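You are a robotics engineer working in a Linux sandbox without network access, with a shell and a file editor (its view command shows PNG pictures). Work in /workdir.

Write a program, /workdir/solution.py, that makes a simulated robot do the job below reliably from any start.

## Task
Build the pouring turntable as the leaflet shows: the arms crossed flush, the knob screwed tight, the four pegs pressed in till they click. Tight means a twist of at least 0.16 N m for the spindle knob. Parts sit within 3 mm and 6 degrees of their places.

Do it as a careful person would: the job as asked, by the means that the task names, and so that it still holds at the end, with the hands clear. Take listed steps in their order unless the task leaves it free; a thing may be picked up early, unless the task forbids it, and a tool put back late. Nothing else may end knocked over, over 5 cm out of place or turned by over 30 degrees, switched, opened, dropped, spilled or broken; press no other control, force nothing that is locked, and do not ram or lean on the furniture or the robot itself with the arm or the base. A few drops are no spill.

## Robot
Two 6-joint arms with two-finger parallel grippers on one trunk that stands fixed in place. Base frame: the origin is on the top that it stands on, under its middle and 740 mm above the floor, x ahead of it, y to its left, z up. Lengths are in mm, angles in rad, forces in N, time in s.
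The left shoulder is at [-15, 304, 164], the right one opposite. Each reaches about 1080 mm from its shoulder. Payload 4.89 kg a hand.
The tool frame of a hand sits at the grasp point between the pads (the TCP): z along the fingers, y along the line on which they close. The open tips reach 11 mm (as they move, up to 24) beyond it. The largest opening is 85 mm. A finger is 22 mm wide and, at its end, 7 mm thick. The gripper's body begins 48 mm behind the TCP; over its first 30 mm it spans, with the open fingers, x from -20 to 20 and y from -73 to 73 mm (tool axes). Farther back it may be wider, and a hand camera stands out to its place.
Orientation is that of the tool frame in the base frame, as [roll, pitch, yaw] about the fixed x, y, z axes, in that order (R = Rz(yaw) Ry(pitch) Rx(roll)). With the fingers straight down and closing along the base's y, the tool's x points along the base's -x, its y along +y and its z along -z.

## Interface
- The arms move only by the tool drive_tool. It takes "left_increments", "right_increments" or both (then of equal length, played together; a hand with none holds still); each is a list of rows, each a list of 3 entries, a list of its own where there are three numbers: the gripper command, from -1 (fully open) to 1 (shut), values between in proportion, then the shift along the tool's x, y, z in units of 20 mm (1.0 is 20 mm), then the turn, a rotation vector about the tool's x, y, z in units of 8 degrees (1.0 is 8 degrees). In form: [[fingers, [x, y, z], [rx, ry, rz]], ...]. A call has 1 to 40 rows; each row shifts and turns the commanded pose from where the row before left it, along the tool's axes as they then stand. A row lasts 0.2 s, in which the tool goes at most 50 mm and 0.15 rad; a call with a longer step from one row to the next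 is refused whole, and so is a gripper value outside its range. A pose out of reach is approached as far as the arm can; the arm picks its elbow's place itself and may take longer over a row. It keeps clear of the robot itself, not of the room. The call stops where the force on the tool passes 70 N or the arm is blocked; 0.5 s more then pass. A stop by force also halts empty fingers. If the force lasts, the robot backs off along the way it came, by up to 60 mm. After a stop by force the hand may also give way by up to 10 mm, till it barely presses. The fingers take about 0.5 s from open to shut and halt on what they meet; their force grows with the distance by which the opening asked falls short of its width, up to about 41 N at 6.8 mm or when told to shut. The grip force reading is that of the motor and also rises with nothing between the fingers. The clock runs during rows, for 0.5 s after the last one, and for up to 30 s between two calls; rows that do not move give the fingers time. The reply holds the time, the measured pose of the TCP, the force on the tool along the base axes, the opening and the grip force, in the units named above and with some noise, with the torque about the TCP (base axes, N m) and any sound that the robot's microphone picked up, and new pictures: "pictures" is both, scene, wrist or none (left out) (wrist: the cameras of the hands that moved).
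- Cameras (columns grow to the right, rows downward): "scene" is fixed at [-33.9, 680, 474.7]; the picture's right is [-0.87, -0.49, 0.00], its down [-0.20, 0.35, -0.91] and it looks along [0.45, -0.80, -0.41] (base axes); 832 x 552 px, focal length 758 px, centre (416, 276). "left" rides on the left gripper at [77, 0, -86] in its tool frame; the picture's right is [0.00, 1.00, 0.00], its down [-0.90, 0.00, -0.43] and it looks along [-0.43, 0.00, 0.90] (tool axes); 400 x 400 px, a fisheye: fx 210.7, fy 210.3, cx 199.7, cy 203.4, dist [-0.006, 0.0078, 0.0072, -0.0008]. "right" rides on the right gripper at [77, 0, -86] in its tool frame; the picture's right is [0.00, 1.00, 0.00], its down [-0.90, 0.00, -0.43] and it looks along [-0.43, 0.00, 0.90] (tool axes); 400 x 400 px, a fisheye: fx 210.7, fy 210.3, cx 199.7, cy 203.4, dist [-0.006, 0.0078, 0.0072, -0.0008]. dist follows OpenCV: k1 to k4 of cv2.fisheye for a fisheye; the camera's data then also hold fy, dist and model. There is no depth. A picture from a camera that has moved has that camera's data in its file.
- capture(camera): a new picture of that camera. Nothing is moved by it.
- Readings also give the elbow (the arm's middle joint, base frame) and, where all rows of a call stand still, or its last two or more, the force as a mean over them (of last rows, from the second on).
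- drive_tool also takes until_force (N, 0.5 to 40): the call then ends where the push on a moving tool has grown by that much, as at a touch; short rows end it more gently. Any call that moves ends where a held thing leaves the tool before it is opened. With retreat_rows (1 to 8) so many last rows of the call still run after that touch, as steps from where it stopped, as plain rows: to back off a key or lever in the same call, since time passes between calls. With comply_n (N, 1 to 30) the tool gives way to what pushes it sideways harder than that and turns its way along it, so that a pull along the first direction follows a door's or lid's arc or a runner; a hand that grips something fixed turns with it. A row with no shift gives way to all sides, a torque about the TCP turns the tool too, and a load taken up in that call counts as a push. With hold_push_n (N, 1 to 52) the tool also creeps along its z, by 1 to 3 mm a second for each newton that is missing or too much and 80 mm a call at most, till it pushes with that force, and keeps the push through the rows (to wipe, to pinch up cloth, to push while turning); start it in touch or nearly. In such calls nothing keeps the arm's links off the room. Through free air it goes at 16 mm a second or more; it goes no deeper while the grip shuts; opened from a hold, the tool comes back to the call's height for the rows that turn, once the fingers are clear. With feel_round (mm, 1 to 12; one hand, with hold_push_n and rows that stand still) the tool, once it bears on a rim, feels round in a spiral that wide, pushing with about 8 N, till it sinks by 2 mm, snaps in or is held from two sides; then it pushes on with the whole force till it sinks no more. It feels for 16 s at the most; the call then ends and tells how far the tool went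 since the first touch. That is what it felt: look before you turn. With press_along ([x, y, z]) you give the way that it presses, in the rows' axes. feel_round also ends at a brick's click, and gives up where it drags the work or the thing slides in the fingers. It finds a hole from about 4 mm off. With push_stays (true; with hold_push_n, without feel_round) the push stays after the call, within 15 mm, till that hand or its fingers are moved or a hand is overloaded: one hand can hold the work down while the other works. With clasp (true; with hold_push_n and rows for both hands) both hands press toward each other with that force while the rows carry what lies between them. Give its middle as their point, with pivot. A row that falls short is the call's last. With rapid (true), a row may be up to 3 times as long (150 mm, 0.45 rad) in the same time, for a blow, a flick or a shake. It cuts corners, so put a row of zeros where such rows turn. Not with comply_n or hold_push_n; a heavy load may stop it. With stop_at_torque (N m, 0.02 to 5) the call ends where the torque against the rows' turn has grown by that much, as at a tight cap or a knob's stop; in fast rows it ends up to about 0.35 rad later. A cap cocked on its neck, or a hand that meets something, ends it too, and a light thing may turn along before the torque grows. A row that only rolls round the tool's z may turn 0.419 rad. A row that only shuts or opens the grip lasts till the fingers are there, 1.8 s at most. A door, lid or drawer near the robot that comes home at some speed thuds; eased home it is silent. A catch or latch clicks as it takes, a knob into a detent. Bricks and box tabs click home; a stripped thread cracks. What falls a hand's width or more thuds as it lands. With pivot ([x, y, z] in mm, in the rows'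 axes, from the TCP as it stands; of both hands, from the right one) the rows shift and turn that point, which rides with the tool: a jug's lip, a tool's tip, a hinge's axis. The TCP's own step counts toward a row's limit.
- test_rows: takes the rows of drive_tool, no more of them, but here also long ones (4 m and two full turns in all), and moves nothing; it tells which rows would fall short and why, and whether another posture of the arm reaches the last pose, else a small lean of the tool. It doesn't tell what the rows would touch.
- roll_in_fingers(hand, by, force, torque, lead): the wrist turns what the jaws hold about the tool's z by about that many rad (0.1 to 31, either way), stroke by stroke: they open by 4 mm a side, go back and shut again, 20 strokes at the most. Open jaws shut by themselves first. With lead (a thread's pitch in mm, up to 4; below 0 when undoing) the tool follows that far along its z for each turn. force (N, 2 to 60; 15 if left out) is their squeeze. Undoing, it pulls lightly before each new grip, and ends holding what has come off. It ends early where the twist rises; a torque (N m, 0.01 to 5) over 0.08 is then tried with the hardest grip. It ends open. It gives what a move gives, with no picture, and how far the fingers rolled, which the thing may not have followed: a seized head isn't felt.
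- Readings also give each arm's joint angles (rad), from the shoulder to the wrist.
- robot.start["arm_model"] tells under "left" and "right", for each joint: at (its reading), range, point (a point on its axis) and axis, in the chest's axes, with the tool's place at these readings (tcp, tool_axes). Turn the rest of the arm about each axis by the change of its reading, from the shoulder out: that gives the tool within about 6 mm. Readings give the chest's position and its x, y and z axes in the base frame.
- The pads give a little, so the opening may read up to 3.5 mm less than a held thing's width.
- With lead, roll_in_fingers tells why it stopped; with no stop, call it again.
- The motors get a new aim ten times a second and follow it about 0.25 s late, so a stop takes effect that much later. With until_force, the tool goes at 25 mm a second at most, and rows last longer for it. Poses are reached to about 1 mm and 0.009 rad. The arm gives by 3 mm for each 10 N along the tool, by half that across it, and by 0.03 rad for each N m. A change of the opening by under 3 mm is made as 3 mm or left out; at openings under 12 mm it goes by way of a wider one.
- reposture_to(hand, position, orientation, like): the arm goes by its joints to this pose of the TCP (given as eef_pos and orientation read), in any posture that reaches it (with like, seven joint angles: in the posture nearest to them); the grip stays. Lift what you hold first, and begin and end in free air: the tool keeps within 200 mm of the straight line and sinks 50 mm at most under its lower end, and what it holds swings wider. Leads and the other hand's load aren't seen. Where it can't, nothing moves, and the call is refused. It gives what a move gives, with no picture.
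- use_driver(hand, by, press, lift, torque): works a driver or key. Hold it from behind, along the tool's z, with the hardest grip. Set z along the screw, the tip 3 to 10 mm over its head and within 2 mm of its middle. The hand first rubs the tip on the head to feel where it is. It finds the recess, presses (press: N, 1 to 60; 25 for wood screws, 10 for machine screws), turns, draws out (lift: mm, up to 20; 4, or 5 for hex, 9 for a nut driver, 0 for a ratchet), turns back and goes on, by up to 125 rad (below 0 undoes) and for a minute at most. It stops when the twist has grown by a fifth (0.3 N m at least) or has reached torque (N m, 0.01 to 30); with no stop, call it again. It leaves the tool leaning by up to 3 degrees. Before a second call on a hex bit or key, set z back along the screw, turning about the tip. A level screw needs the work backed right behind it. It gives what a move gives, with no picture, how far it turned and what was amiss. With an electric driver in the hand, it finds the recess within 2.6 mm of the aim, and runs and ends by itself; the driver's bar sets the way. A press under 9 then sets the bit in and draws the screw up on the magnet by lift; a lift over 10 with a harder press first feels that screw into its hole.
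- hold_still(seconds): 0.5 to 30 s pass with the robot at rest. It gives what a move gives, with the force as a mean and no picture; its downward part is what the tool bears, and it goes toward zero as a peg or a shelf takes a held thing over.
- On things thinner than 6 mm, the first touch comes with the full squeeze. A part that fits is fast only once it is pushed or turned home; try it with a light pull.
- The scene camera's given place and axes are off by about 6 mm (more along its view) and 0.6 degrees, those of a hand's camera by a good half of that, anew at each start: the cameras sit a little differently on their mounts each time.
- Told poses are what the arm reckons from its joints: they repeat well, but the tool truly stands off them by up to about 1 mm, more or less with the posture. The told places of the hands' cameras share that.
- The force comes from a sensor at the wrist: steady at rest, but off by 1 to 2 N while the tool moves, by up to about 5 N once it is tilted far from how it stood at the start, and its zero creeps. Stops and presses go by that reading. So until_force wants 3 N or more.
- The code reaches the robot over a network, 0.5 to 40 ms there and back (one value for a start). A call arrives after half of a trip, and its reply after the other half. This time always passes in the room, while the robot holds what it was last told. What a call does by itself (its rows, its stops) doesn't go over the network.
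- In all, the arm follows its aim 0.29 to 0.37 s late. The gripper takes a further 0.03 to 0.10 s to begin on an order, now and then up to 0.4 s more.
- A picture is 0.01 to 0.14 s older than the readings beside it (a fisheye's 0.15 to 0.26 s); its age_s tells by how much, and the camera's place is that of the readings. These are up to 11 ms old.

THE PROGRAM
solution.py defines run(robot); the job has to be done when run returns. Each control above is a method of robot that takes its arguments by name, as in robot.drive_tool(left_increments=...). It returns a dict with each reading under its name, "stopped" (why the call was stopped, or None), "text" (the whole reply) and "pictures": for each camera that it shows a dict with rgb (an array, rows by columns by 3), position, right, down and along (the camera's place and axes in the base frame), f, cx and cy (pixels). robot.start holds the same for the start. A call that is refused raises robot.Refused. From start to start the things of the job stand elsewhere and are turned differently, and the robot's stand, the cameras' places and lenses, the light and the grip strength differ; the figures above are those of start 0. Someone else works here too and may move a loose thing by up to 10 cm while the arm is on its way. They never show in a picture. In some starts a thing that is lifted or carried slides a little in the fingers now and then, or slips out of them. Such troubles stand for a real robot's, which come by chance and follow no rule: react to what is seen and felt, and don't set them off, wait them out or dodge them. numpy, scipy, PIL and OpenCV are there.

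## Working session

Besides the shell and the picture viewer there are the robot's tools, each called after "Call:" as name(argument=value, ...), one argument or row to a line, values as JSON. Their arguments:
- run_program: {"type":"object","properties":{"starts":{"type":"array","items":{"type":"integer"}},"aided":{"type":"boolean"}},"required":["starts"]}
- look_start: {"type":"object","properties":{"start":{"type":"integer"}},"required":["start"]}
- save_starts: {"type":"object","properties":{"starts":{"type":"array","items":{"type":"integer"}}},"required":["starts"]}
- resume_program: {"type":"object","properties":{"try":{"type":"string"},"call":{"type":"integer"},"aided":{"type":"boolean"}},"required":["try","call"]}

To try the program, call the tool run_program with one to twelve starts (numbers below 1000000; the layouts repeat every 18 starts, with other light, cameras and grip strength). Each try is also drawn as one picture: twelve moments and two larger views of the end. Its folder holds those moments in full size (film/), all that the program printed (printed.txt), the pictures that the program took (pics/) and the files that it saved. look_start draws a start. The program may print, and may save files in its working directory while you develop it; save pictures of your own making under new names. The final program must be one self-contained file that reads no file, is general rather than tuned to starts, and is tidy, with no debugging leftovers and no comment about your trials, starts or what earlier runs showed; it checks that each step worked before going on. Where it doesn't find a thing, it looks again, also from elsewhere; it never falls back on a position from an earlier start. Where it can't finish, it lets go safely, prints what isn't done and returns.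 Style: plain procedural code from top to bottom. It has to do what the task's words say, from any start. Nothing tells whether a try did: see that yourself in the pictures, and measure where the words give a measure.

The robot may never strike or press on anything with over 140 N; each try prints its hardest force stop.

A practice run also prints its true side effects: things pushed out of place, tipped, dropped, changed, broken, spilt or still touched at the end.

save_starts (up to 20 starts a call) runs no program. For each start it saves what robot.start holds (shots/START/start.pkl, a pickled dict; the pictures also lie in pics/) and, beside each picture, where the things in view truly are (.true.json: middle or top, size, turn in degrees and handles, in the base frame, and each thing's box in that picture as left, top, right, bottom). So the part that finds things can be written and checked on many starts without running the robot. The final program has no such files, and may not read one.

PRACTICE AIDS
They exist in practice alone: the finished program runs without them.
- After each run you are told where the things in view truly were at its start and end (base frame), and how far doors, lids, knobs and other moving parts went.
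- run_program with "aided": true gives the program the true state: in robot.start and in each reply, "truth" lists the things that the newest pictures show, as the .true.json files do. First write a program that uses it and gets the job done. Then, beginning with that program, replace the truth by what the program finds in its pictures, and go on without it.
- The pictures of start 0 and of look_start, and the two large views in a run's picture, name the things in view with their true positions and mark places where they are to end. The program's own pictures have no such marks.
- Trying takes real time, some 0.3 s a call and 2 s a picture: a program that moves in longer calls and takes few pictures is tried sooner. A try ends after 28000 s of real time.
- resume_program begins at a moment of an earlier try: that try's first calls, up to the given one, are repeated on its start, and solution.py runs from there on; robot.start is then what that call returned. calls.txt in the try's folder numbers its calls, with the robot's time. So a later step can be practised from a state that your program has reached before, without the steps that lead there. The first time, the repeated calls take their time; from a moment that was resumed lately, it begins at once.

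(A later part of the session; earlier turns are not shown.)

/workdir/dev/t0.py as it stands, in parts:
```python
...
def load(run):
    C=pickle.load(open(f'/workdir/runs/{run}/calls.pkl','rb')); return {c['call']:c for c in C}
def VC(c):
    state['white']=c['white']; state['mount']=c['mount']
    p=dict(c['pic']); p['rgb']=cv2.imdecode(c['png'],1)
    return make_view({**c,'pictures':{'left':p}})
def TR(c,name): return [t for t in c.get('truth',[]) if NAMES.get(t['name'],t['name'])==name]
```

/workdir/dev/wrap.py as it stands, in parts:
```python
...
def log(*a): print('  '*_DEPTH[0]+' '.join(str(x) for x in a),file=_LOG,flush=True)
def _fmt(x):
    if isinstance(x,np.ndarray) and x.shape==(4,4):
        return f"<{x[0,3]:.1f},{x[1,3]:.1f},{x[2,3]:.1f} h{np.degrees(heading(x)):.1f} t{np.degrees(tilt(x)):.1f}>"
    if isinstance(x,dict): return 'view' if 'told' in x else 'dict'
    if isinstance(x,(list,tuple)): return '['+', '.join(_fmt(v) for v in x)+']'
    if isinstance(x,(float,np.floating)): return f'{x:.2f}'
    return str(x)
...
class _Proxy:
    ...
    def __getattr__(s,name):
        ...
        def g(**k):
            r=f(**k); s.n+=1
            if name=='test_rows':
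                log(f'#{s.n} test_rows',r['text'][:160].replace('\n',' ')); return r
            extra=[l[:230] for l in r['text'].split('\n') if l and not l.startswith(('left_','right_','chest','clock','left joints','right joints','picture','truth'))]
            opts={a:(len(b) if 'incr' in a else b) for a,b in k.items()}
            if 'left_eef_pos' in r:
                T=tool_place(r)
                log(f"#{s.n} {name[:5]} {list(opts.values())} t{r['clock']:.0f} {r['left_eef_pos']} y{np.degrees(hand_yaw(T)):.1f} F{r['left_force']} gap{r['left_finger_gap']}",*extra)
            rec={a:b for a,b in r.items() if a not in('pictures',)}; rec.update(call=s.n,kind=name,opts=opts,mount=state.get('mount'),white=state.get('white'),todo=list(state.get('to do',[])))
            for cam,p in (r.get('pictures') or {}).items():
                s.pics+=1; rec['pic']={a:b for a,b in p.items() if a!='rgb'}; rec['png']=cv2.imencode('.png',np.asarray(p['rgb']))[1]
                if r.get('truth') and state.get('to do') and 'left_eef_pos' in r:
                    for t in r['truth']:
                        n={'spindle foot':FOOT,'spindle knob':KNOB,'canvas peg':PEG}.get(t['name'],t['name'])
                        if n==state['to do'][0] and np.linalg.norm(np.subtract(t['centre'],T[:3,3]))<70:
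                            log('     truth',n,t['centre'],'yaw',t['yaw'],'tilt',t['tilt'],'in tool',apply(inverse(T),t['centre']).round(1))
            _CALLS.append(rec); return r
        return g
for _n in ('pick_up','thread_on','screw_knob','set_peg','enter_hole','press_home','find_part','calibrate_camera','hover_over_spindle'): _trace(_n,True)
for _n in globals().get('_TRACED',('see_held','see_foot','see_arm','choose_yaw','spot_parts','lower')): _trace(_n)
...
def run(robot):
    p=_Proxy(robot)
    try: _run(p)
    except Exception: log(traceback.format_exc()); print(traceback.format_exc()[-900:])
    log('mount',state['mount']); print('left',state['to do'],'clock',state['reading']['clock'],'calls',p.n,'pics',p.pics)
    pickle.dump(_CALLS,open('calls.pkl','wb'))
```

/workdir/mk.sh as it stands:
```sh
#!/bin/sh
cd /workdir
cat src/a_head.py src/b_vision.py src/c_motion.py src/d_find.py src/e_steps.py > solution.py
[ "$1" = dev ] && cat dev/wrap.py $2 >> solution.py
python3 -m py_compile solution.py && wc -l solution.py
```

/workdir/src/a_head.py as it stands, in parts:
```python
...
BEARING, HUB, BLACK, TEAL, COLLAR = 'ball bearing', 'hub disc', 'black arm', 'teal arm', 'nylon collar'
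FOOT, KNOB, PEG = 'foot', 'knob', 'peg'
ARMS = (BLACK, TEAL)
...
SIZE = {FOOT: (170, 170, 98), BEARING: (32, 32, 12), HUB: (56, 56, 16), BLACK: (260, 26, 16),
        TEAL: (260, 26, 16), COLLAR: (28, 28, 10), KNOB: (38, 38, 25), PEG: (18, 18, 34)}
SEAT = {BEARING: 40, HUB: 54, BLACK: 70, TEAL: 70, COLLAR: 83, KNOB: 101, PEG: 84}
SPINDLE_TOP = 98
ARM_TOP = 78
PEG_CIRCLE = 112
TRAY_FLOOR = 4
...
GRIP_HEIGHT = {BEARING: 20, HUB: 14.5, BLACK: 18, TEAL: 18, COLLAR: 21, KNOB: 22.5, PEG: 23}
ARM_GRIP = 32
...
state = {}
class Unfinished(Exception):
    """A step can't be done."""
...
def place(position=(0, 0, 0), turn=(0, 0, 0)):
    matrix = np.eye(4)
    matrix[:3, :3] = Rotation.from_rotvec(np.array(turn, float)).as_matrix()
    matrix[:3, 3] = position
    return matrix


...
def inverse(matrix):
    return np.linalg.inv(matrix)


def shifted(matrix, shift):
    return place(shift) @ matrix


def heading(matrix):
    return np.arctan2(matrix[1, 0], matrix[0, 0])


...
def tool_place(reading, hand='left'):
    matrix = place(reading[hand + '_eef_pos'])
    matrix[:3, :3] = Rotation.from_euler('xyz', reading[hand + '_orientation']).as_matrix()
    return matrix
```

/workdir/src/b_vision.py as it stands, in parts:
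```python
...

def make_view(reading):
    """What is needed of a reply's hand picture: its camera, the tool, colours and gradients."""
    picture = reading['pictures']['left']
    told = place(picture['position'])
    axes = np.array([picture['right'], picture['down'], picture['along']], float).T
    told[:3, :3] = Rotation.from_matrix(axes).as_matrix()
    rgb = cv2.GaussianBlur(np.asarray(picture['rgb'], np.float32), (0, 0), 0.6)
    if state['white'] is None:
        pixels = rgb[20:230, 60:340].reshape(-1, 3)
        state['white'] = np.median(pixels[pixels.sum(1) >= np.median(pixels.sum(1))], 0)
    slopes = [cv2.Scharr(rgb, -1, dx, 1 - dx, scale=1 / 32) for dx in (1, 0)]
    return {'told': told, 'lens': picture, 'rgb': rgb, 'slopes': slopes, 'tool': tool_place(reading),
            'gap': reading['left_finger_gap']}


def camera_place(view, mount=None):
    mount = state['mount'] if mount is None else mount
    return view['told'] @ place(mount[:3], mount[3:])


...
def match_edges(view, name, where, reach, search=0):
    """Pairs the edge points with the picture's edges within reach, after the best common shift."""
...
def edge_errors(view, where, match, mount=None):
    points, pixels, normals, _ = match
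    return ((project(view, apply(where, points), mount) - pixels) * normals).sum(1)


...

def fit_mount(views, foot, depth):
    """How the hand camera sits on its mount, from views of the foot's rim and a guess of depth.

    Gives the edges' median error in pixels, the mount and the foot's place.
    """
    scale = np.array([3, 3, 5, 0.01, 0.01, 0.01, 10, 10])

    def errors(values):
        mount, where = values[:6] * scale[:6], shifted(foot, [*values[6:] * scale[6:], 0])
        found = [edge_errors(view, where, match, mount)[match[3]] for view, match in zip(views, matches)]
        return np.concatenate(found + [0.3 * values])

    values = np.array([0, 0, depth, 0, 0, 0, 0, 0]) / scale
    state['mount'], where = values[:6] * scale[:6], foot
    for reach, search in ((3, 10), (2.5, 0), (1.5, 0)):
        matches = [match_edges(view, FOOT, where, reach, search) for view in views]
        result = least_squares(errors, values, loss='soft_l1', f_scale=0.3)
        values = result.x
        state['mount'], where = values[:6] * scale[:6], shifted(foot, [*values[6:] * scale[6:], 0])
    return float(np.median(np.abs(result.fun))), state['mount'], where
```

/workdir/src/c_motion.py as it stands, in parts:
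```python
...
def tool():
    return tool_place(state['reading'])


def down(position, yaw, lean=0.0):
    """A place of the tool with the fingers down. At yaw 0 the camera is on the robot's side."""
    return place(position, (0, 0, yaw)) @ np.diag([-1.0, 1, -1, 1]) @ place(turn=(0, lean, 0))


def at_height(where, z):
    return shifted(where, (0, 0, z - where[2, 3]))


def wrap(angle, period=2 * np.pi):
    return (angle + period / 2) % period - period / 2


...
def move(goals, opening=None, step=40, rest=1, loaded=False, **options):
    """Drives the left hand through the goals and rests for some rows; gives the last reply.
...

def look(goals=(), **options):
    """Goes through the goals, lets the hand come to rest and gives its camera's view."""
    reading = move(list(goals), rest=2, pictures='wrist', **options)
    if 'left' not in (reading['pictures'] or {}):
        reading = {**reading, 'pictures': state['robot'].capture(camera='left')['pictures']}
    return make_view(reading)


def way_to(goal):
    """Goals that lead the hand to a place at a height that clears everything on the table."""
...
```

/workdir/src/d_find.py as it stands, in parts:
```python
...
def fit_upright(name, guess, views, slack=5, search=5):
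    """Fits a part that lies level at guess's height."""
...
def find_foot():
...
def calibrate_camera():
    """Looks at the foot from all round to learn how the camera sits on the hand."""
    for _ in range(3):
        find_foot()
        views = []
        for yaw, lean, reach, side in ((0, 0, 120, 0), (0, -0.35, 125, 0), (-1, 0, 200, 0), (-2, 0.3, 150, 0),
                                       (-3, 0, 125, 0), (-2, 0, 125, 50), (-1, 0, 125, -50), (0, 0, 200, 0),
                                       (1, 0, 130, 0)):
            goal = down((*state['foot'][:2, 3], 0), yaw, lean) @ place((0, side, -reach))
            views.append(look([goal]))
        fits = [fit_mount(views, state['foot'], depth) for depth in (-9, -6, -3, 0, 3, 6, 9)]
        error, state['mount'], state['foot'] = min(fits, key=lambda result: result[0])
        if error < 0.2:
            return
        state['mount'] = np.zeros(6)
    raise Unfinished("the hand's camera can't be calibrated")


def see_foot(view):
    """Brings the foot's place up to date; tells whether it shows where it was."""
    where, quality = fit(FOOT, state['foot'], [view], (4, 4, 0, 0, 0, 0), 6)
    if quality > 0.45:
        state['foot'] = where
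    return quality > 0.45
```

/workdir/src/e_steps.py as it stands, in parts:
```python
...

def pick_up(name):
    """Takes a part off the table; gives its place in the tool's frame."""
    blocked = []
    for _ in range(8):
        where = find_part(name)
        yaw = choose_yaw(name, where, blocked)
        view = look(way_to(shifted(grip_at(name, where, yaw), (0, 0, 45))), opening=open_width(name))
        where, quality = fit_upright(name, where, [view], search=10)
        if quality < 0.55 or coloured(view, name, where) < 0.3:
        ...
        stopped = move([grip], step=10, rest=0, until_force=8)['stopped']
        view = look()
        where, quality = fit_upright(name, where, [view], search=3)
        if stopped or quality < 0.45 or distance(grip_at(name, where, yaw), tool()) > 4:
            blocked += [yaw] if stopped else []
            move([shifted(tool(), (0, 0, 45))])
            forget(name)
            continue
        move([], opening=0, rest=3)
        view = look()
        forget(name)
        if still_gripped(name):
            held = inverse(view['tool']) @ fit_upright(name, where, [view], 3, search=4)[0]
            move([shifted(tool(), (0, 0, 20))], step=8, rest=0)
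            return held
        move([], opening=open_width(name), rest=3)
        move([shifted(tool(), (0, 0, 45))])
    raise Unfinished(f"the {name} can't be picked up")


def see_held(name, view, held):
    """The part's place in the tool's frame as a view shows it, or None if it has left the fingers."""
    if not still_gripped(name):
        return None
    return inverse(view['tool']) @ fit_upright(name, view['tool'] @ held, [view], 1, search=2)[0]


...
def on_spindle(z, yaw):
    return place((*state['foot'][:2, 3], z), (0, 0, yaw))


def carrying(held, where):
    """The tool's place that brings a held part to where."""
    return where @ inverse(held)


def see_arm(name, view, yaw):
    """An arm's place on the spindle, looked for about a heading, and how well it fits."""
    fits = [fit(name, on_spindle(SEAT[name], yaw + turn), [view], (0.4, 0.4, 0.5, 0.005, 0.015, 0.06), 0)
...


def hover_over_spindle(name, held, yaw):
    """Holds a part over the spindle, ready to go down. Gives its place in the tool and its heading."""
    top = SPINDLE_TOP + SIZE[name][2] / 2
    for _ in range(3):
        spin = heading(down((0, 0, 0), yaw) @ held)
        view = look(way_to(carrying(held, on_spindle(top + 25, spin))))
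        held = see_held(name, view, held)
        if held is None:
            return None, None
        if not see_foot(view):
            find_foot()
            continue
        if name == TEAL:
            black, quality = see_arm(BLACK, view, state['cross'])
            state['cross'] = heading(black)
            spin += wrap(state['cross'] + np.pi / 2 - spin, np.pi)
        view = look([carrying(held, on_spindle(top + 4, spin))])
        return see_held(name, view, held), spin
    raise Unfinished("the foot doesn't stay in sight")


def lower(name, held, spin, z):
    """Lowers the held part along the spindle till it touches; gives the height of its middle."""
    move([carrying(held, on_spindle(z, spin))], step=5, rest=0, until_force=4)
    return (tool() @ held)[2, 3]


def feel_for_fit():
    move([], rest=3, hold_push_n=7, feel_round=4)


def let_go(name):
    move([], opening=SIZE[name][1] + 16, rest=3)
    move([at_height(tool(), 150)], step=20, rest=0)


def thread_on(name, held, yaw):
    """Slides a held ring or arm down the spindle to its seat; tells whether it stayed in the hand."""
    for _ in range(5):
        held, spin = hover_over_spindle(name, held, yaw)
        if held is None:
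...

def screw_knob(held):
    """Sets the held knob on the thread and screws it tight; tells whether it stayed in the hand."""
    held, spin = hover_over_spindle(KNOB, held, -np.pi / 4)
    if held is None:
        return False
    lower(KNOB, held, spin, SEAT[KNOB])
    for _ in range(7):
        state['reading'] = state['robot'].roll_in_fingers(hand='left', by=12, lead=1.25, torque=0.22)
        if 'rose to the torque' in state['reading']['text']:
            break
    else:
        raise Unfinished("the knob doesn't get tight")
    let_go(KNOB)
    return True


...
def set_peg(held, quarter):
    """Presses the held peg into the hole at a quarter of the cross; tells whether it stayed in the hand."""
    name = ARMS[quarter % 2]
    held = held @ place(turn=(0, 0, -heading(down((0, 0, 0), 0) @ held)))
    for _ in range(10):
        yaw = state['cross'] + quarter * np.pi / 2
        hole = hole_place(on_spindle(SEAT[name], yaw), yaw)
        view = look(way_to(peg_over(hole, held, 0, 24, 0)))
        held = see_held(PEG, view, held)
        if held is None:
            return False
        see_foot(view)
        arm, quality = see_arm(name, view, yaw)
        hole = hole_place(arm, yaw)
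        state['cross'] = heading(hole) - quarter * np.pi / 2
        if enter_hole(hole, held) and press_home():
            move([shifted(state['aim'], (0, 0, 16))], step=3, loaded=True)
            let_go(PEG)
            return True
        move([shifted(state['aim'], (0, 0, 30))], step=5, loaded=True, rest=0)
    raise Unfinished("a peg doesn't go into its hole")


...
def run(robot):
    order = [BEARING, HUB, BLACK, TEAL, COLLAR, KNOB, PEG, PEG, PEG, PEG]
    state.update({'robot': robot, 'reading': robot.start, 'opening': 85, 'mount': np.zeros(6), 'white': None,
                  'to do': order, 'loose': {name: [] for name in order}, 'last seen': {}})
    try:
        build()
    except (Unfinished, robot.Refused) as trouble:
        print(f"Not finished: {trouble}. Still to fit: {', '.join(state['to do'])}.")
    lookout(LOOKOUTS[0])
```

View /tmp/a.png

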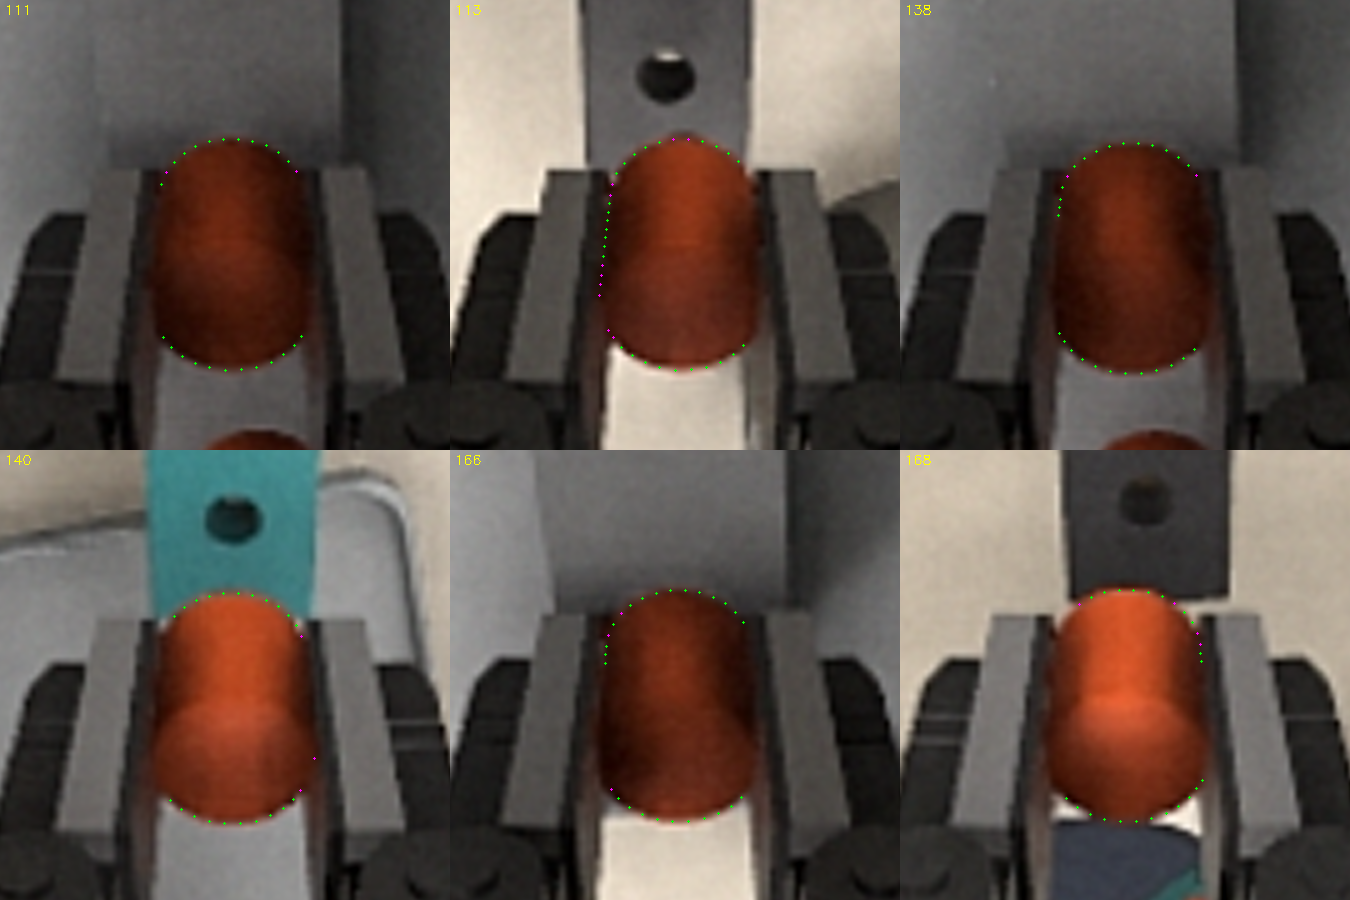

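```bash
cd /workdir; cat > /tmp/a.py <<'E'
exec(open('/workdir/dev/t0.py').read())
C=load('013_start22')
for k,c in C.items():
    if 'png' in c:
        v=VC(c); M=inverse(v['tool'])@v['told']
        print(k,M[:3,3].round(2),Rotation.from_matrix(M[:3,:3]).as_euler('xyz',degrees=True).round(2),c['pic'].get('age_s'),c['left_eef_pos'],c['left_orientation'])
print(c.keys()); print(C[140]['pic'])
E
python3 /tmp/a.py
```

```text
3 [ 76.7   -0.73 -86.2 ] [-25.64  -0.09  90.06] 0.214 [329.6, 0.3, 239.8] [3.141, 0.0, -3.14]
4 [ 76.6   -0.82 -86.1 ] [-25.64  -0.09  89.99] 0.199 [226.5, 61.6, 119.8] [3.141, 0.0, 3.142]
5 [ 76.65  -0.93 -86.  ] [-25.63  -0.12  90.05] 0.219 [183.6, 62.2, 117.7] [-3.137, 0.352, -3.138]
6 [ 76.27  -0.18 -86.17] [-25.59   0.04  90.02] 0.2 [226.7, 61.3, 199.5] [-3.14, -0.003, 2.14]
7 [ 76.05   0.7  -86.39] [-25.45   0.13  90.03] 0.214 [208.0, 21.1, 143.7] [-3.138, -0.3, 1.14]
8 [ 76.92   1.01 -86.09] [-25.42   0.1   90.06] 0.204 [226.7, 62.1, 125.2] [-3.14, -0.004, 0.138]
9 [ 76.42   0.7  -86.4 ] [-25.47   0.13  90.02] 0.194 [271.4, 41.1, 125.0] [3.139, 0.0, 1.145]
10 [ 76.01  -0.42 -86.28] [-25.56   0.04  89.97] 0.216 [184.5, 35.0, 124.9] [-3.14, 0.005, 2.141]
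11 [ 76.71  -0.63 -86.37] [-25.63   0.01  90.05] 0.196 [226.7, 61.1, 200.0] [3.14, -0.007, 3.142]
12 [ 77.12  -0.4  -86.34] [-25.54  -0.1   90.06] 0.209 [226.5, 62.2, 130.3] [-3.14, 0.007, -2.145]
13 [ 76.1   -0.05 -86.43] [-25.57   0.09  90.  ] 0.206 [291.2, -299.3, 200.3] [3.141, 0.007, 1.576]
15 [ 76.13  -0.1  -86.75] [-25.48   0.14  89.98] 0.21 [212.0, -194.3, 76.3] [-3.138, 0.002, 1.567]
18 [ 76.03  -0.07 -86.25] [-25.52   0.17  89.95] 0.216 [211.7, -194.2, 30.0] [3.14, 0.002, 1.572]
20 [ 76.03  -0.07 -86.25] [-25.53   0.15  89.95] 0.192 [211.7, -194.2, 30.1] [3.14, 0.002, 1.572]
22 [ 75.73  -0.17 -86.05] [-25.52   0.14  89.95] 0.217 [230.7, 63.9, 150.0] [3.14, 0.002, 1.572]
23 [ 75.93   0.24 -86.15] [-25.51   0.15  89.92] 0.213 [230.7, 63.6, 127.7] [3.14, 0.002, 1.563]
30 [ 76.02   0.42 -86.15] [-25.44   0.1   90.02] 0.191 [224.7, -293.9, 70.7] [3.138, -0.002, 1.049]
33 [ 76.09   0.58 -86.57] [-25.41   0.1   90.07] 0.194 [223.3, -293.2, 25.8] [-3.138, -0.003, 1.044]
35 [ 76.18   0.53 -86.57] [-25.43   0.12  90.06] 0.214 [223.3, -293.2, 26.2] [-3.138, -0.003, 1.044]
37 [ 75.85   0.23 -86.2 ] [-25.6    0.08  90.03] 0.216 [230.3, 63.6, 145.8] [-3.138, -0.004, 1.566]
38 [ 76.24   0.23 -86.  ] [-25.62   0.09  89.99] 0.222 [230.5, 63.4, 125.0] [-3.138, -0.004, 1.574]
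44 [ 76.57  -0.71 -86.15] [-25.63  -0.01  90.05] 0.19 [320.3, 269.4, 199.7] [3.142, -0.002, 3.138]
46 [ 76.99  -0.7  -86.28] [-25.59  -0.04  89.98] 0.202 [344.6, 355.4, 75.0] [-3.136, 0.005, -2.927]
49 [ 76.88  -1.01 -86.36] [-25.61  -0.07  90.  ] 0.198 [344.9, 354.7, 30.6] [3.138, 0.002, -2.927]
51 [ 76.95  -0.63 -86.19] [-25.59  -0.09  90.04] 0.218 [345.1, 354.7, 30.7] [3.138, 0.005, -2.927]
53 [ 76.53  -0.82 -86.3 ] [-25.55  -0.02  90.  ] 0.219 [262.6, 65.1, 150.1] [3.138, 0.009, -3.142]
54 [ 76.83  -0.49 -86.35] [-25.56  -0.08  89.98] 0.206 [263.0, 64.9, 128.9] [3.14, 0.002, -3.142]
59 [ 76.63  -0.81 -86.29] [-25.61  -0.11  90.01] 0.203 [360.5, 286.3, 76.0] [3.136, 0.005, -2.932]
62 [ 76.82  -0.93 -86.3 ] [-25.63  -0.06  89.94] 0.209 [359.1, 285.6, 29.9] [3.14, 0.0, -2.931]
64 [ 76.88  -0.91 -86.36] [-25.62  -0.08  89.95] 0.195 [359.2, 286.0, 30.0] [3.138, 0.002, -2.931]
66 [ 75.97  -0.14 -86.08] [-25.58   0.12  89.97] 0.209 [232.9, 31.4, 149.9] [-3.14, 0.005, 1.576]
67 [ 76.04   0.08 -86.13] [-25.55   0.09  89.97] 0.195 [230.1, 32.7, 127.8] [3.135, 0.003, 1.567]
70 [ 75.65  -0.12 -86.31] [-25.51   0.12  89.94] 0.221 [230.5, 32.5, 149.2] [3.135, 0.004, 1.567]
71 [ 75.95   0.   -86.2 ] [-25.57   0.11  89.96] 0.198 [230.3, 32.6, 127.7] [3.138, -0.004, 1.576]
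76 [ 76.04   0.33 -86.13] [-25.59   0.13  90.03] 0.198 [286.5, -189.0, 74.5] [-3.14, 0.003, 1.569]
79 [ 76.07  -0.25 -86.15] [-25.55   0.12  90.01] 0.217 [287.1, -189.1, 30.0] [3.14, -0.002, 1.571]
81 [ 76.07  -0.25 -86.05] [-25.55   0.12  90.  ] 0.213 [287.1, -189.1, 30.0] [3.14, -0.002, 1.571]
83 [ 75.87   0.15 -86.25] [-25.54   0.14  89.98] 0.204 [231.2, 64.6, 147.3] [3.14, -0.002, 1.571]
84 [ 75.87  -0.05 -86.75] [-25.54   0.14  89.99] 0.19 [230.5, 64.3, 128.0] [3.14, -0.002, 1.571]
89 [ 75.97   0.15 -86.25] [-25.57   0.14  89.98] 0.197 [302.8, -287.8, 84.2] [3.14, -0.002, 1.571]
92 [ 76.07   0.05 -86.15] [-25.6    0.14  89.98] 0.199 [303.6, -287.0, 38.9] [3.14, -0.002, 1.571]
94 [ 76.07   0.22 -86.38] [-25.49   0.06  90.02] 0.206 [303.6, -287.1, 39.1] [3.136, 0.005, 1.566]
96 [ 75.95  -0.55 -86.41] [-25.59   0.05  89.97] 0.19 [230.7, 63.2, 158.8] [3.134, 0.004, 2.358]
97 [ 76.03  -0.56 -86.25] [-25.55   0.04  90.03] 0.217 [231.3, 64.5, 137.0] [-3.14, 0.002, 2.295]
106 [ 75.97   0.15 -86.55] [-25.49   0.13  90.04] 0.207 [364.1, -211.7, 91.9] [3.141, -0.002, 1.576]
109 [ 75.99  -0.02 -86.42] [-25.44   0.2   90.02] 0.193 [363.7, -213.1, 47.2] [3.142, -0.001, 1.567]
111 [ 76.     0.16 -86.1 ] [-25.52   0.08  90.05] 0.213 [363.6, -213.2, 47.2] [-3.138, 0.0, 1.573]
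113 [ 76.87   0.61 -86.55] [-25.34   0.06  89.97] 0.215 [118.0, 64.2, 141.7] [-3.14, -0.002, -0.002]
133 [ 76.03   0.3  -86.05] [-25.49   0.13  90.05] 0.197 [367.6, -262.6, 92.8] [3.136, 0.002, 1.571]
136 [ 75.73   0.3  -86.45] [-25.46   0.12  90.07] 0.217 [367.5, -262.5, 47.3] [3.136, 0.002, 1.571]
138 [ 76.     0.25 -86.3 ] [-25.58   0.12  89.95] 0.203 [367.5, -262.5, 47.2] [3.136, 0.0, 1.569]
140 [ 77.75  -0.01 -86.22] [-25.41  -0.11  90.  ] 0.191 [231.0, 177.2, 144.2] [3.129, 0.004, -1.572]
161 [ 76.13  -0.01 -86.25] [-25.57   0.16  89.97] 0.2 [372.9, -312.6, 92.7] [-3.141, 0.002, 1.574]
164 [ 76.13  -0.02 -86.35] [-25.5    0.15  90.03] 0.217 [371.2, -312.4, 46.6] [-3.14, 0.002, 1.575]
166 [ 76.13  -0.02 -86.45] [-25.5    0.15  90.03] 0.203 [371.2, -312.4, 46.5] [-3.14, 0.002, 1.575]
168 [ 76.46  -0.83 -86.25] [-25.58  -0.09  90.  ] 0.195 [343.6, 63.4, 143.4] [3.136, -0.002, 3.131]
189 [ 76.13   0.58 -86.35] [-25.57   0.07  90.06] 0.221 [359.3, -162.8, 92.7] [-3.14, 0.002, 1.571]
192 [ 75.9   0.3 -86.4] [-25.51   0.12  90.06] 0.2 [360.9, -163.3, 47.4] [3.136, 0.0, 1.571]
194 [ 75.9   0.4 -86.5] [-25.51   0.11  90.07] 0.21 [360.8, -163.3, 47.3] [3.136, 0.0, 1.571]
196 [ 75.96   0.23 -86.07] [-25.53   0.13  89.97] 0.199 [231.3, -47.7, 142.7] [3.136, -0.003, 1.578]
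216 [ 76.65  -0.76 -86.29] [-25.65   0.01  89.99] 0.2 [330.6, -0.0, 239.5] [-3.138, -0.004, 3.141]
dict_keys(['stopped', 'text', 'clock', 'left_eef_pos', 'left_orientation', 'left_force', 'left_mean force', 'left_torque', 'left_finger_gap', 'left_finger_force', 'left_joint angles', 'left_elbow', 'right_eef_pos', 'right_orientation', 'right_force', 'right_mean force', 'right_torque', 'right_finger_gap', 'right_finger_force', 'right_joint angles', 'right_elbow', "left joints allow a turn about the tool's z of", 'chest position', 'chest axes', 'truth', 'call', 'kind', 'opts', 'mount', 'white', 'todo', 'pic', 'png'])
{'position': array([232. ,  99.1, 230.1]), 'right': array([-1.  ,  0.  ,  0.01]), 'down': array([0.01, 0.9 , 0.43]), 'along': array([-0.01,  0.43, -0.9 ]), 'f': 210.7, 'cx': 199.7, 'cy': 203.4, 'fy': 210.3, 'dist': array([-0.01,  0.01,  0.01, -0.  ]), 'model': 'fisheye', 'age_s': 0.191}
```

```bash
cd /workdir; cat > /tmp/a.py <<'E'
exec(open('/workdir/dev/t0.py').read())
for run in ('013_start18','013_start22','013_start28'):
  C=load(run)
  ks=[k for k,c in C.items() if 'png' in c]
  for mode in (0,1):
    vs={k:VC(C[k]) for k in ks}
    N=inverse(vs[ks[0]]['tool'])@vs[ks[0]]['told']
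    if mode:
        for v in vs.values(): v['told']=v['tool']@N
    f=place(TR(C[ks[0]],FOOT)[0]['centre'])
    e,state['mount'],f=min([fit_mount([vs[k] for k in ks[1:10]],f,d) for d in (-6,-3,0,3,6)],key=lambda r:r[0])
    print(run,mode,round(e,3),f[:3,3],state['mount'][:3],np.degrees(state['mount'][3:]))
    out=[]
    for k in ks:
        c=C[k]; n=c['todo'][0] if c['todo'] else None
        if n and abs(c['left_finger_gap']-SIZE[n][1]+1)<3:
            v=vs[k]; t=[t for t in TR(c,n) if np.linalg.norm(np.subtract(t['centre'],c['left_eef_pos']))<45]
            if not t: continue
            g=v['tool']@place((ARM_GRIP*(n in ARMS),0,GRIP_HEIGHT[n]),(0,np.pi,0))
            w,q=fit_upright(n,g,[v],3,4); h=inverse(v['tool'])@w
            out.append(f"{n[:4]}{h[:2,3].round(1)}")
    print('   ',' '.join(out))
E
python3 /tmp/a.py
```

```text
013_start18 0 0.12 [331.11 -23.39  49.  ] [-2.15 -0.87  1.67] [-0.31  0.01 -0.4 ]
    ball[1.1 0.1] ball[-0.6 -0.2] ball[ 0.1 -0.1] ball[-0.2 -0.4] hub [-0.5  0.4] hub [ 0.  -0.1] hub [0.2 0.1] blac[32.  -0.8] blac[32.  -0.5] blac[32.  -0.5] teal[32.1 -1.1] teal[31.3 -0.3] teal[31.5 -0.6] teal[31.  -0.3] teal[31.4 -0. ] teal[31.2 -0.4] teal[31.6 -0.2] teal[31.2 -0.4] teal[31.4 -0.2] teal[31.1 -0.6] teal[31.1 -0.2] teal[31.6 -1.1]
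013_start18 1 0.119 [331.01 -22.49  49.  ] [-1.11 -0.97  1.87] [-0.31  0.01 -0.33]
    ball[1.8 0.1] ball[0.6 0.2] ball[0.8 0.1] ball[0.8 0.1] hub [0.6 0.1] hub [0.8 0.1] hub [0.8 0.1] blac[32.   0.3] blac[32.   0.4] blac[32.   0.4] teal[32.3  0.1] teal[32.2  0. ] teal[32.2 -0. ] teal[32. -0.] teal[32.3 -0. ] teal[31.8  0. ] teal[32.2 -0. ] teal[31.9 -0. ] teal[32.2 -0. ] teal[31.6 -0. ] teal[31.9 -0. ] teal[31.7 -0. ]
013_start22 0 0.14 [230.73  64.19  49.  ] [ 1.09 -1.    8.88] [-0.28  0.05  0.35]
    ball[-0.3  0.3] ball[-0.4  0.1] ball[-0.2  0.6] hub [-0.1  0.6] hub [-0.5  0.3] hub [-0.   0.4] blac[32.  -0.5] blac[32.  -0.6] blac[32.  -0.2] teal[32. -1.] teal[30.8  0.3] teal[31.4  0.5] teal[31.2  0.3] teal[31.3  0.4] nylo[-0.4  0. ] nylo[-0.7  0.4] nylo[-1.   0.2] knob[0.2 0.3] knob[-0.3 -0.5] knob[ 0.1 -0.4] peg[0.4 0.2] peg[1.4 0.7] peg[-0.5  0.6] peg[ 1.8 -0.2] peg[-0.6  0.4] peg[-0.3 -1. ] peg[0.2 0.5] peg[0.5 0.7]
013_start22 1 0.152 [230.03  65.18  49.  ] [ 1.37 -1.37  8.73] [-0.21  0.26  0.44]
    ball[ 0.7 -0.3] ball[ 0.7 -0.3] ball[ 0.7 -0.3] hub [ 0.8 -0.3] hub [ 0.8 -0.3] hub [ 0.8 -0.3] blac[32.   0.1] blac[32.   0.1] blac[32.   0.1] teal[32.4 -0.2] teal[31.9 -0.1] teal[31.9 -0.1] teal[32.5 -0.2] teal[32.4 -0.2] nylo[ 0.5 -0.3] nylo[ 0.5 -0.3] nylo[ 0.5 -0.3] knob[ 1.1 -0.3] knob[ 1.1 -0.4] knob[ 1.2 -0.3] peg[ 1.3 -0.3] peg[ 1.3 -0.2] peg[ 0.8 -0.2] peg[ 0.8 -0.3] peg[ 0.4 -0.1] peg[ 0.4 -0.3] peg[ 1.4 -0.3] peg[ 1.4 -0.2]
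013_start28 0 0.108 [367.25  12.54  49.  ] [ 1.7  -0.01 -5.57] [0.2  0.06 0.12]
    ball[1.  0.3] ball[1.  0.4] ball[1.  0.3] hub [0.7 0.6] hub [0.7 0.4] hub [0.3 0.3] blac[32.  -0.1] blac[32.  -0.1] blac[32.  -0.1] teal[32.7 -0.5] teal[32.1  0.6] teal[32.4  0.5] teal[32.   0.3] teal[31.6  0.3] teal[32.   0.2] teal[32.6  0.6] teal[32.   0.5] teal[32.2  0.5] teal[32.   0.2] teal[32.2  0.2] teal[32.2 -0.5]
013_start28 1 0.107 [366.8   12.72  49.  ] [ 2.53  0.42 -5.64] [ 0.27 -0.06  0.13]
    ball[0.8 0.2] ball[0.8 0.2] ball[0.8 0.2] hub [0.5 0.3] hub [0.5 0.2] hub [0.5 0.3] blac[32.   0.4] blac[32.   0.5] blac[32.   0.4] teal[32.5  0.4] teal[32.   0.4] teal[32.5  0.4] teal[31.9  0.4] teal[32.   0.3] teal[32.   0.4] teal[32.3  0.3] teal[31.8  0.3] teal[32.   0.3] teal[31.9  0.3] teal[32.   0.3] teal[32.4  0.3]
```

```bash
cd /workdir; python3 - <<'E'
s=open('src/b_vision.py').read()
s=s.replace('''def make_view(reading):
    """What is needed of a reply's hand picture: its camera, the tool, colours and gradients."""
    picture = reading['pictures']['left']
    told = place(picture['position'])
    axes = np.array([picture['right'], picture['down'], picture['along']], float).T
    told[:3, :3] = Rotation.from_matrix(axes).as_matrix()
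''','''def told_mount(reading):
    """The hand camera's place in the tool's frame, as the robot tells it."""
    picture = reading['pictures']['left']
    camera = place(picture['position'])
    axes = np.array([picture['right'], picture['down'], picture['along']], float).T
    camera[:3, :3] = Rotation.from_matrix(axes).as_matrix()
    return inverse(tool_place(reading)) @ camera


def make_view(reading):
    """What is needed of a reply's hand picture: its lens, the tool, colours and gradients."""
    picture = reading['pictures']['left']
''')
s=s.replace("""    return {'told': told, 'lens': picture, 'rgb': rgb, 'slopes': slopes, 'tool': tool_place(reading),
            'gap': reading['left_finger_gap']}""","""    return {'lens': picture, 'rgb': rgb, 'slopes': slopes, 'tool': tool_place(reading),
            'gap': reading['left_finger_gap']}""")
s=s.replace("""    mount = state['mount'] if mount is None else mount
    return view['told'] @ place(mount[:3], mount[3:])""","""    return view['tool'] @ (state['mount'] if mount is None else mount)""")
i=s.index('def fit_mount(')
s=s[:i]+'''def fit_mount(views, foot, depth):
    """How the hand camera sits on the tool, from views of the foot's rim and a guess of depth.

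    Gives the edges' median error in pixels, the camera's place in the tool's frame and the foot's place.
    """
    scale = np.array([3, 3, 5, 0.01, 0.01, 0.01, 10, 10])
    told = told_mount(state['robot'].start)

    def places(values):
        values = values * scale
        return told @ place(values[:3], values[3:6]), shifted(foot, [*values[6:], 0])

    def errors(values):
        mount, where = places(values)
        found = [edge_errors(view, where, match, mount)[match[3]] for view, match in zip(views, matches)]
        return np.concatenate(found + [0.3 * values])

    values = np.array([0, 0, depth, 0, 0, 0, 0, 0]) / scale
    for reach, search in ((3, 10), (2.5, 0), (1.5, 0)):
        state['mount'], where = places(values)
        matches = [match_edges(view, FOOT, where, reach, search) for view in views]
        result = least_squares(errors, values, loss='soft_l1', f_scale=0.3)
        values = result.x
    return (float(np.median(np.abs(result.fun))), *places(values))

'''
open('src/b_vision.py','w').write(s)

s=open('src/d_find.py').read()
s=s.replace("        if error < 0.2:\n            return\n        state['mount'] = np.zeros(6)\n","        if error < 0.23:\n            return\n")
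s=s.replace("    for _ in range(3):\n        find_foot()\n","    for _ in range(3):\n        state['mount'] = told_mount(state['robot'].start)\n        find_foot()\n")
open('src/d_find.py','w').write(s)

s=open('src/e_steps.py').read()
s=s.replace("'opening': 85, 'mount': np.zeros(6), 'white': None,","'opening': 85, 'white': None,")
s=s.replace('''def pick_up(name):''','''def in_tool(name, view, where):
    """A part's place in the tool's frame, with its x turned as near to the hand's heading as its shape allows."""
    held = inverse(view['tool']) @ where
    turn = heading(down((0, 0, 0), 0) @ held)
    return held @ place(turn=(0, 0, (wrap(turn, np.pi) if name in ARMS else 0) - turn))


def pick_up(name):''')
s=s.replace("""        move([], opening=0, rest=3)
        view = look()
""","""        view = look(opening=0, rest=4)
""")
s=s.replace("held = inverse(view['tool']) @ fit_upright(name, where, [view], 3, search=4)[0]","held = in_tool(name, view, fit_upright(name, where, [view], 3, search=4)[0])")
s=s.replace("return inverse(view['tool']) @ fit_upright(name, view['tool'] @ held, [view], 1, search=2)[0]","return in_tool(name, view, fit_upright(name, view['tool'] @ held, [view], 1, search=2)[0])")
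i=s.index('def hover_over_spindle'); j=s.index('def screw_knob')
s=s[:i]+'''def hover_over_spindle(name, held, yaw):
    """Holds a part over the spindle, ready to go down. Gives its place in the tool and its heading."""
    top = SPINDLE_TOP + SIZE[name][2] / 2
    for _ in range(3):
        view = look(way_to(carrying(held, on_spindle(top + 25, yaw))))
        held = see_held(name, view, held)
        if held is None:
            return None, yaw
        if not see_foot(view):
            find_foot()
            continue
        if name == TEAL:
            state['cross'] = heading(see_arm(BLACK, view, state['cross'])[0])
            yaw += wrap(state['cross'] + np.pi / 2 - yaw, np.pi)
        view = look([carrying(held, on_spindle(top + 4, yaw))])
        return see_held(name, view, held), yaw
    raise Unfinished("the foot doesn't stay in sight")


def middle_height(held):
    return (tool() @ held)[2, 3]


def lower(held, z, force):
    """Lowers the hand till the part's middle is at z or it touches; gives the height of that middle."""
    move([shifted(tool(), (0, 0, z - middle_height(held)))], step=2.5, rest=0, until_force=force)
    return middle_height(held)


def let_go(name):
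    move([], opening=SIZE[name][1] + 16, rest=3)
    move([at_height(tool(), 150)], step=20, rest=0)


def pass_shoulder(name, held):
    """Lowers a part over the spindle's shoulder and on down; gives the height of its middle."""
    on_shoulder = SHOULDER - 3 + (0 if name == TEAL else SIZE[name][2] / 2)
    height = lower(held, SEAT[name] - 4, 4)
    if height > on_shoulder:
        height = lower(held, SEAT[name] - 4, 7)
    if height > on_shoulder:
        move([], rest=3, hold_push_n=6, feel_round=3)
        height = lower(held, SEAT[name] - 4, 4)
    return height


def find_notch(held):
    """Turns the teal arm a little each way till it drops into the black one; gives its height."""
    start = tool() @ held
    for turn in np.radians([0.8, -0.8, 1.6, -1.6, 2.4, -2.4]):
        move([carrying(held, shifted(start, (0, 0, 3)) @ place(turn=(0, 0, turn)))], step=3)
        if lower(held, SEAT[TEAL] - 4, 4) < SEAT[TEAL] + 5:
            break
    return middle_height(held)


def thread_on(name, held, yaw):
    """Slides a held ring or arm down the spindle to its seat; tells whether it stayed in the hand."""
    for _ in range(5):
        held, yaw = hover_over_spindle(name, held, yaw)
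        if held is None:
            return False
        move([carrying(held, on_spindle(SPINDLE_TOP + SIZE[name][2] / 2 + 2, yaw))])
        height = pass_shoulder(name, held)
        if name == TEAL and 5 < height - SEAT[name] < 11:
            height = find_notch(held)
        if abs(height - SEAT[name]) < 2.5:
            if name == BLACK:
                state['cross'] = heading(tool() @ held)
            let_go(name)
            return True
        move([shifted(tool(), (0, 0, SPINDLE_TOP + 30 - height))], step=8)
    raise Unfinished(f"the {name} doesn't go down to its seat")


'''+s[j:]
s=s.replace("""    held, spin = hover_over_spindle(KNOB, held, -np.pi / 4)
    if held is None:
        return False
    lower(KNOB, held, spin, SEAT[KNOB])
""","""    held, yaw = hover_over_spindle(KNOB, held, -np.pi / 4)
    if held is None:
        return False
    move([carrying(held, on_spindle(SPINDLE_TOP + SIZE[KNOB][2] / 2 + 2, yaw))])
    lower(held, SEAT[KNOB], 4)
""")
s=s.replace("    held = held @ place(turn=(0, 0, -heading(down((0, 0, 0), 0) @ held)))\n","")
open('src/e_steps.py','w').write(s)

s=open('src/c_motion.py').read()
s=s.replace("def look(goals=(), **options):","def look(goals=(), rest=2, **options):").replace("move(list(goals), rest=2, pictures","move(list(goals), rest=rest, pictures")
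open('src/c_motion.py','w').write(s)
s=open('src/a_head.py').read()
s=s.replace("SPINDLE_TOP = 98\n","SPINDLE_TOP = 98\nSHOULDER = 87\n")
open('src/a_head.py','w').write(s)
s=open('dev/wrap.py').read()
s=s.replace("'view' if 'told' in x","'view' if 'lens' in x").replace("log('mount',state['mount'])","log('mount',state['mount'][:3,3])")
s=s.replace("extra=[l[:230] for l in","extra=[l[:100].replace('(left hand): the force on the tool changed by as much as was asked; the commanded p','') for l in")
s=s.replace("'press_home','find_part'","'press_home','find_notch','find_part'")
open('dev/wrap.py','w').write(s)
E
./mk.sh dev; grep -n "pictures" /workdir/start0/pics/000_left.json | head -2; python3 -c "
import pickle; d=pickle.load(open('/workdir/shots/3/start.pkl','rb')); print(d['pictures'].keys())"
```

```text
943 solution.py
dict_keys(['scene', 'right', 'left'])
```

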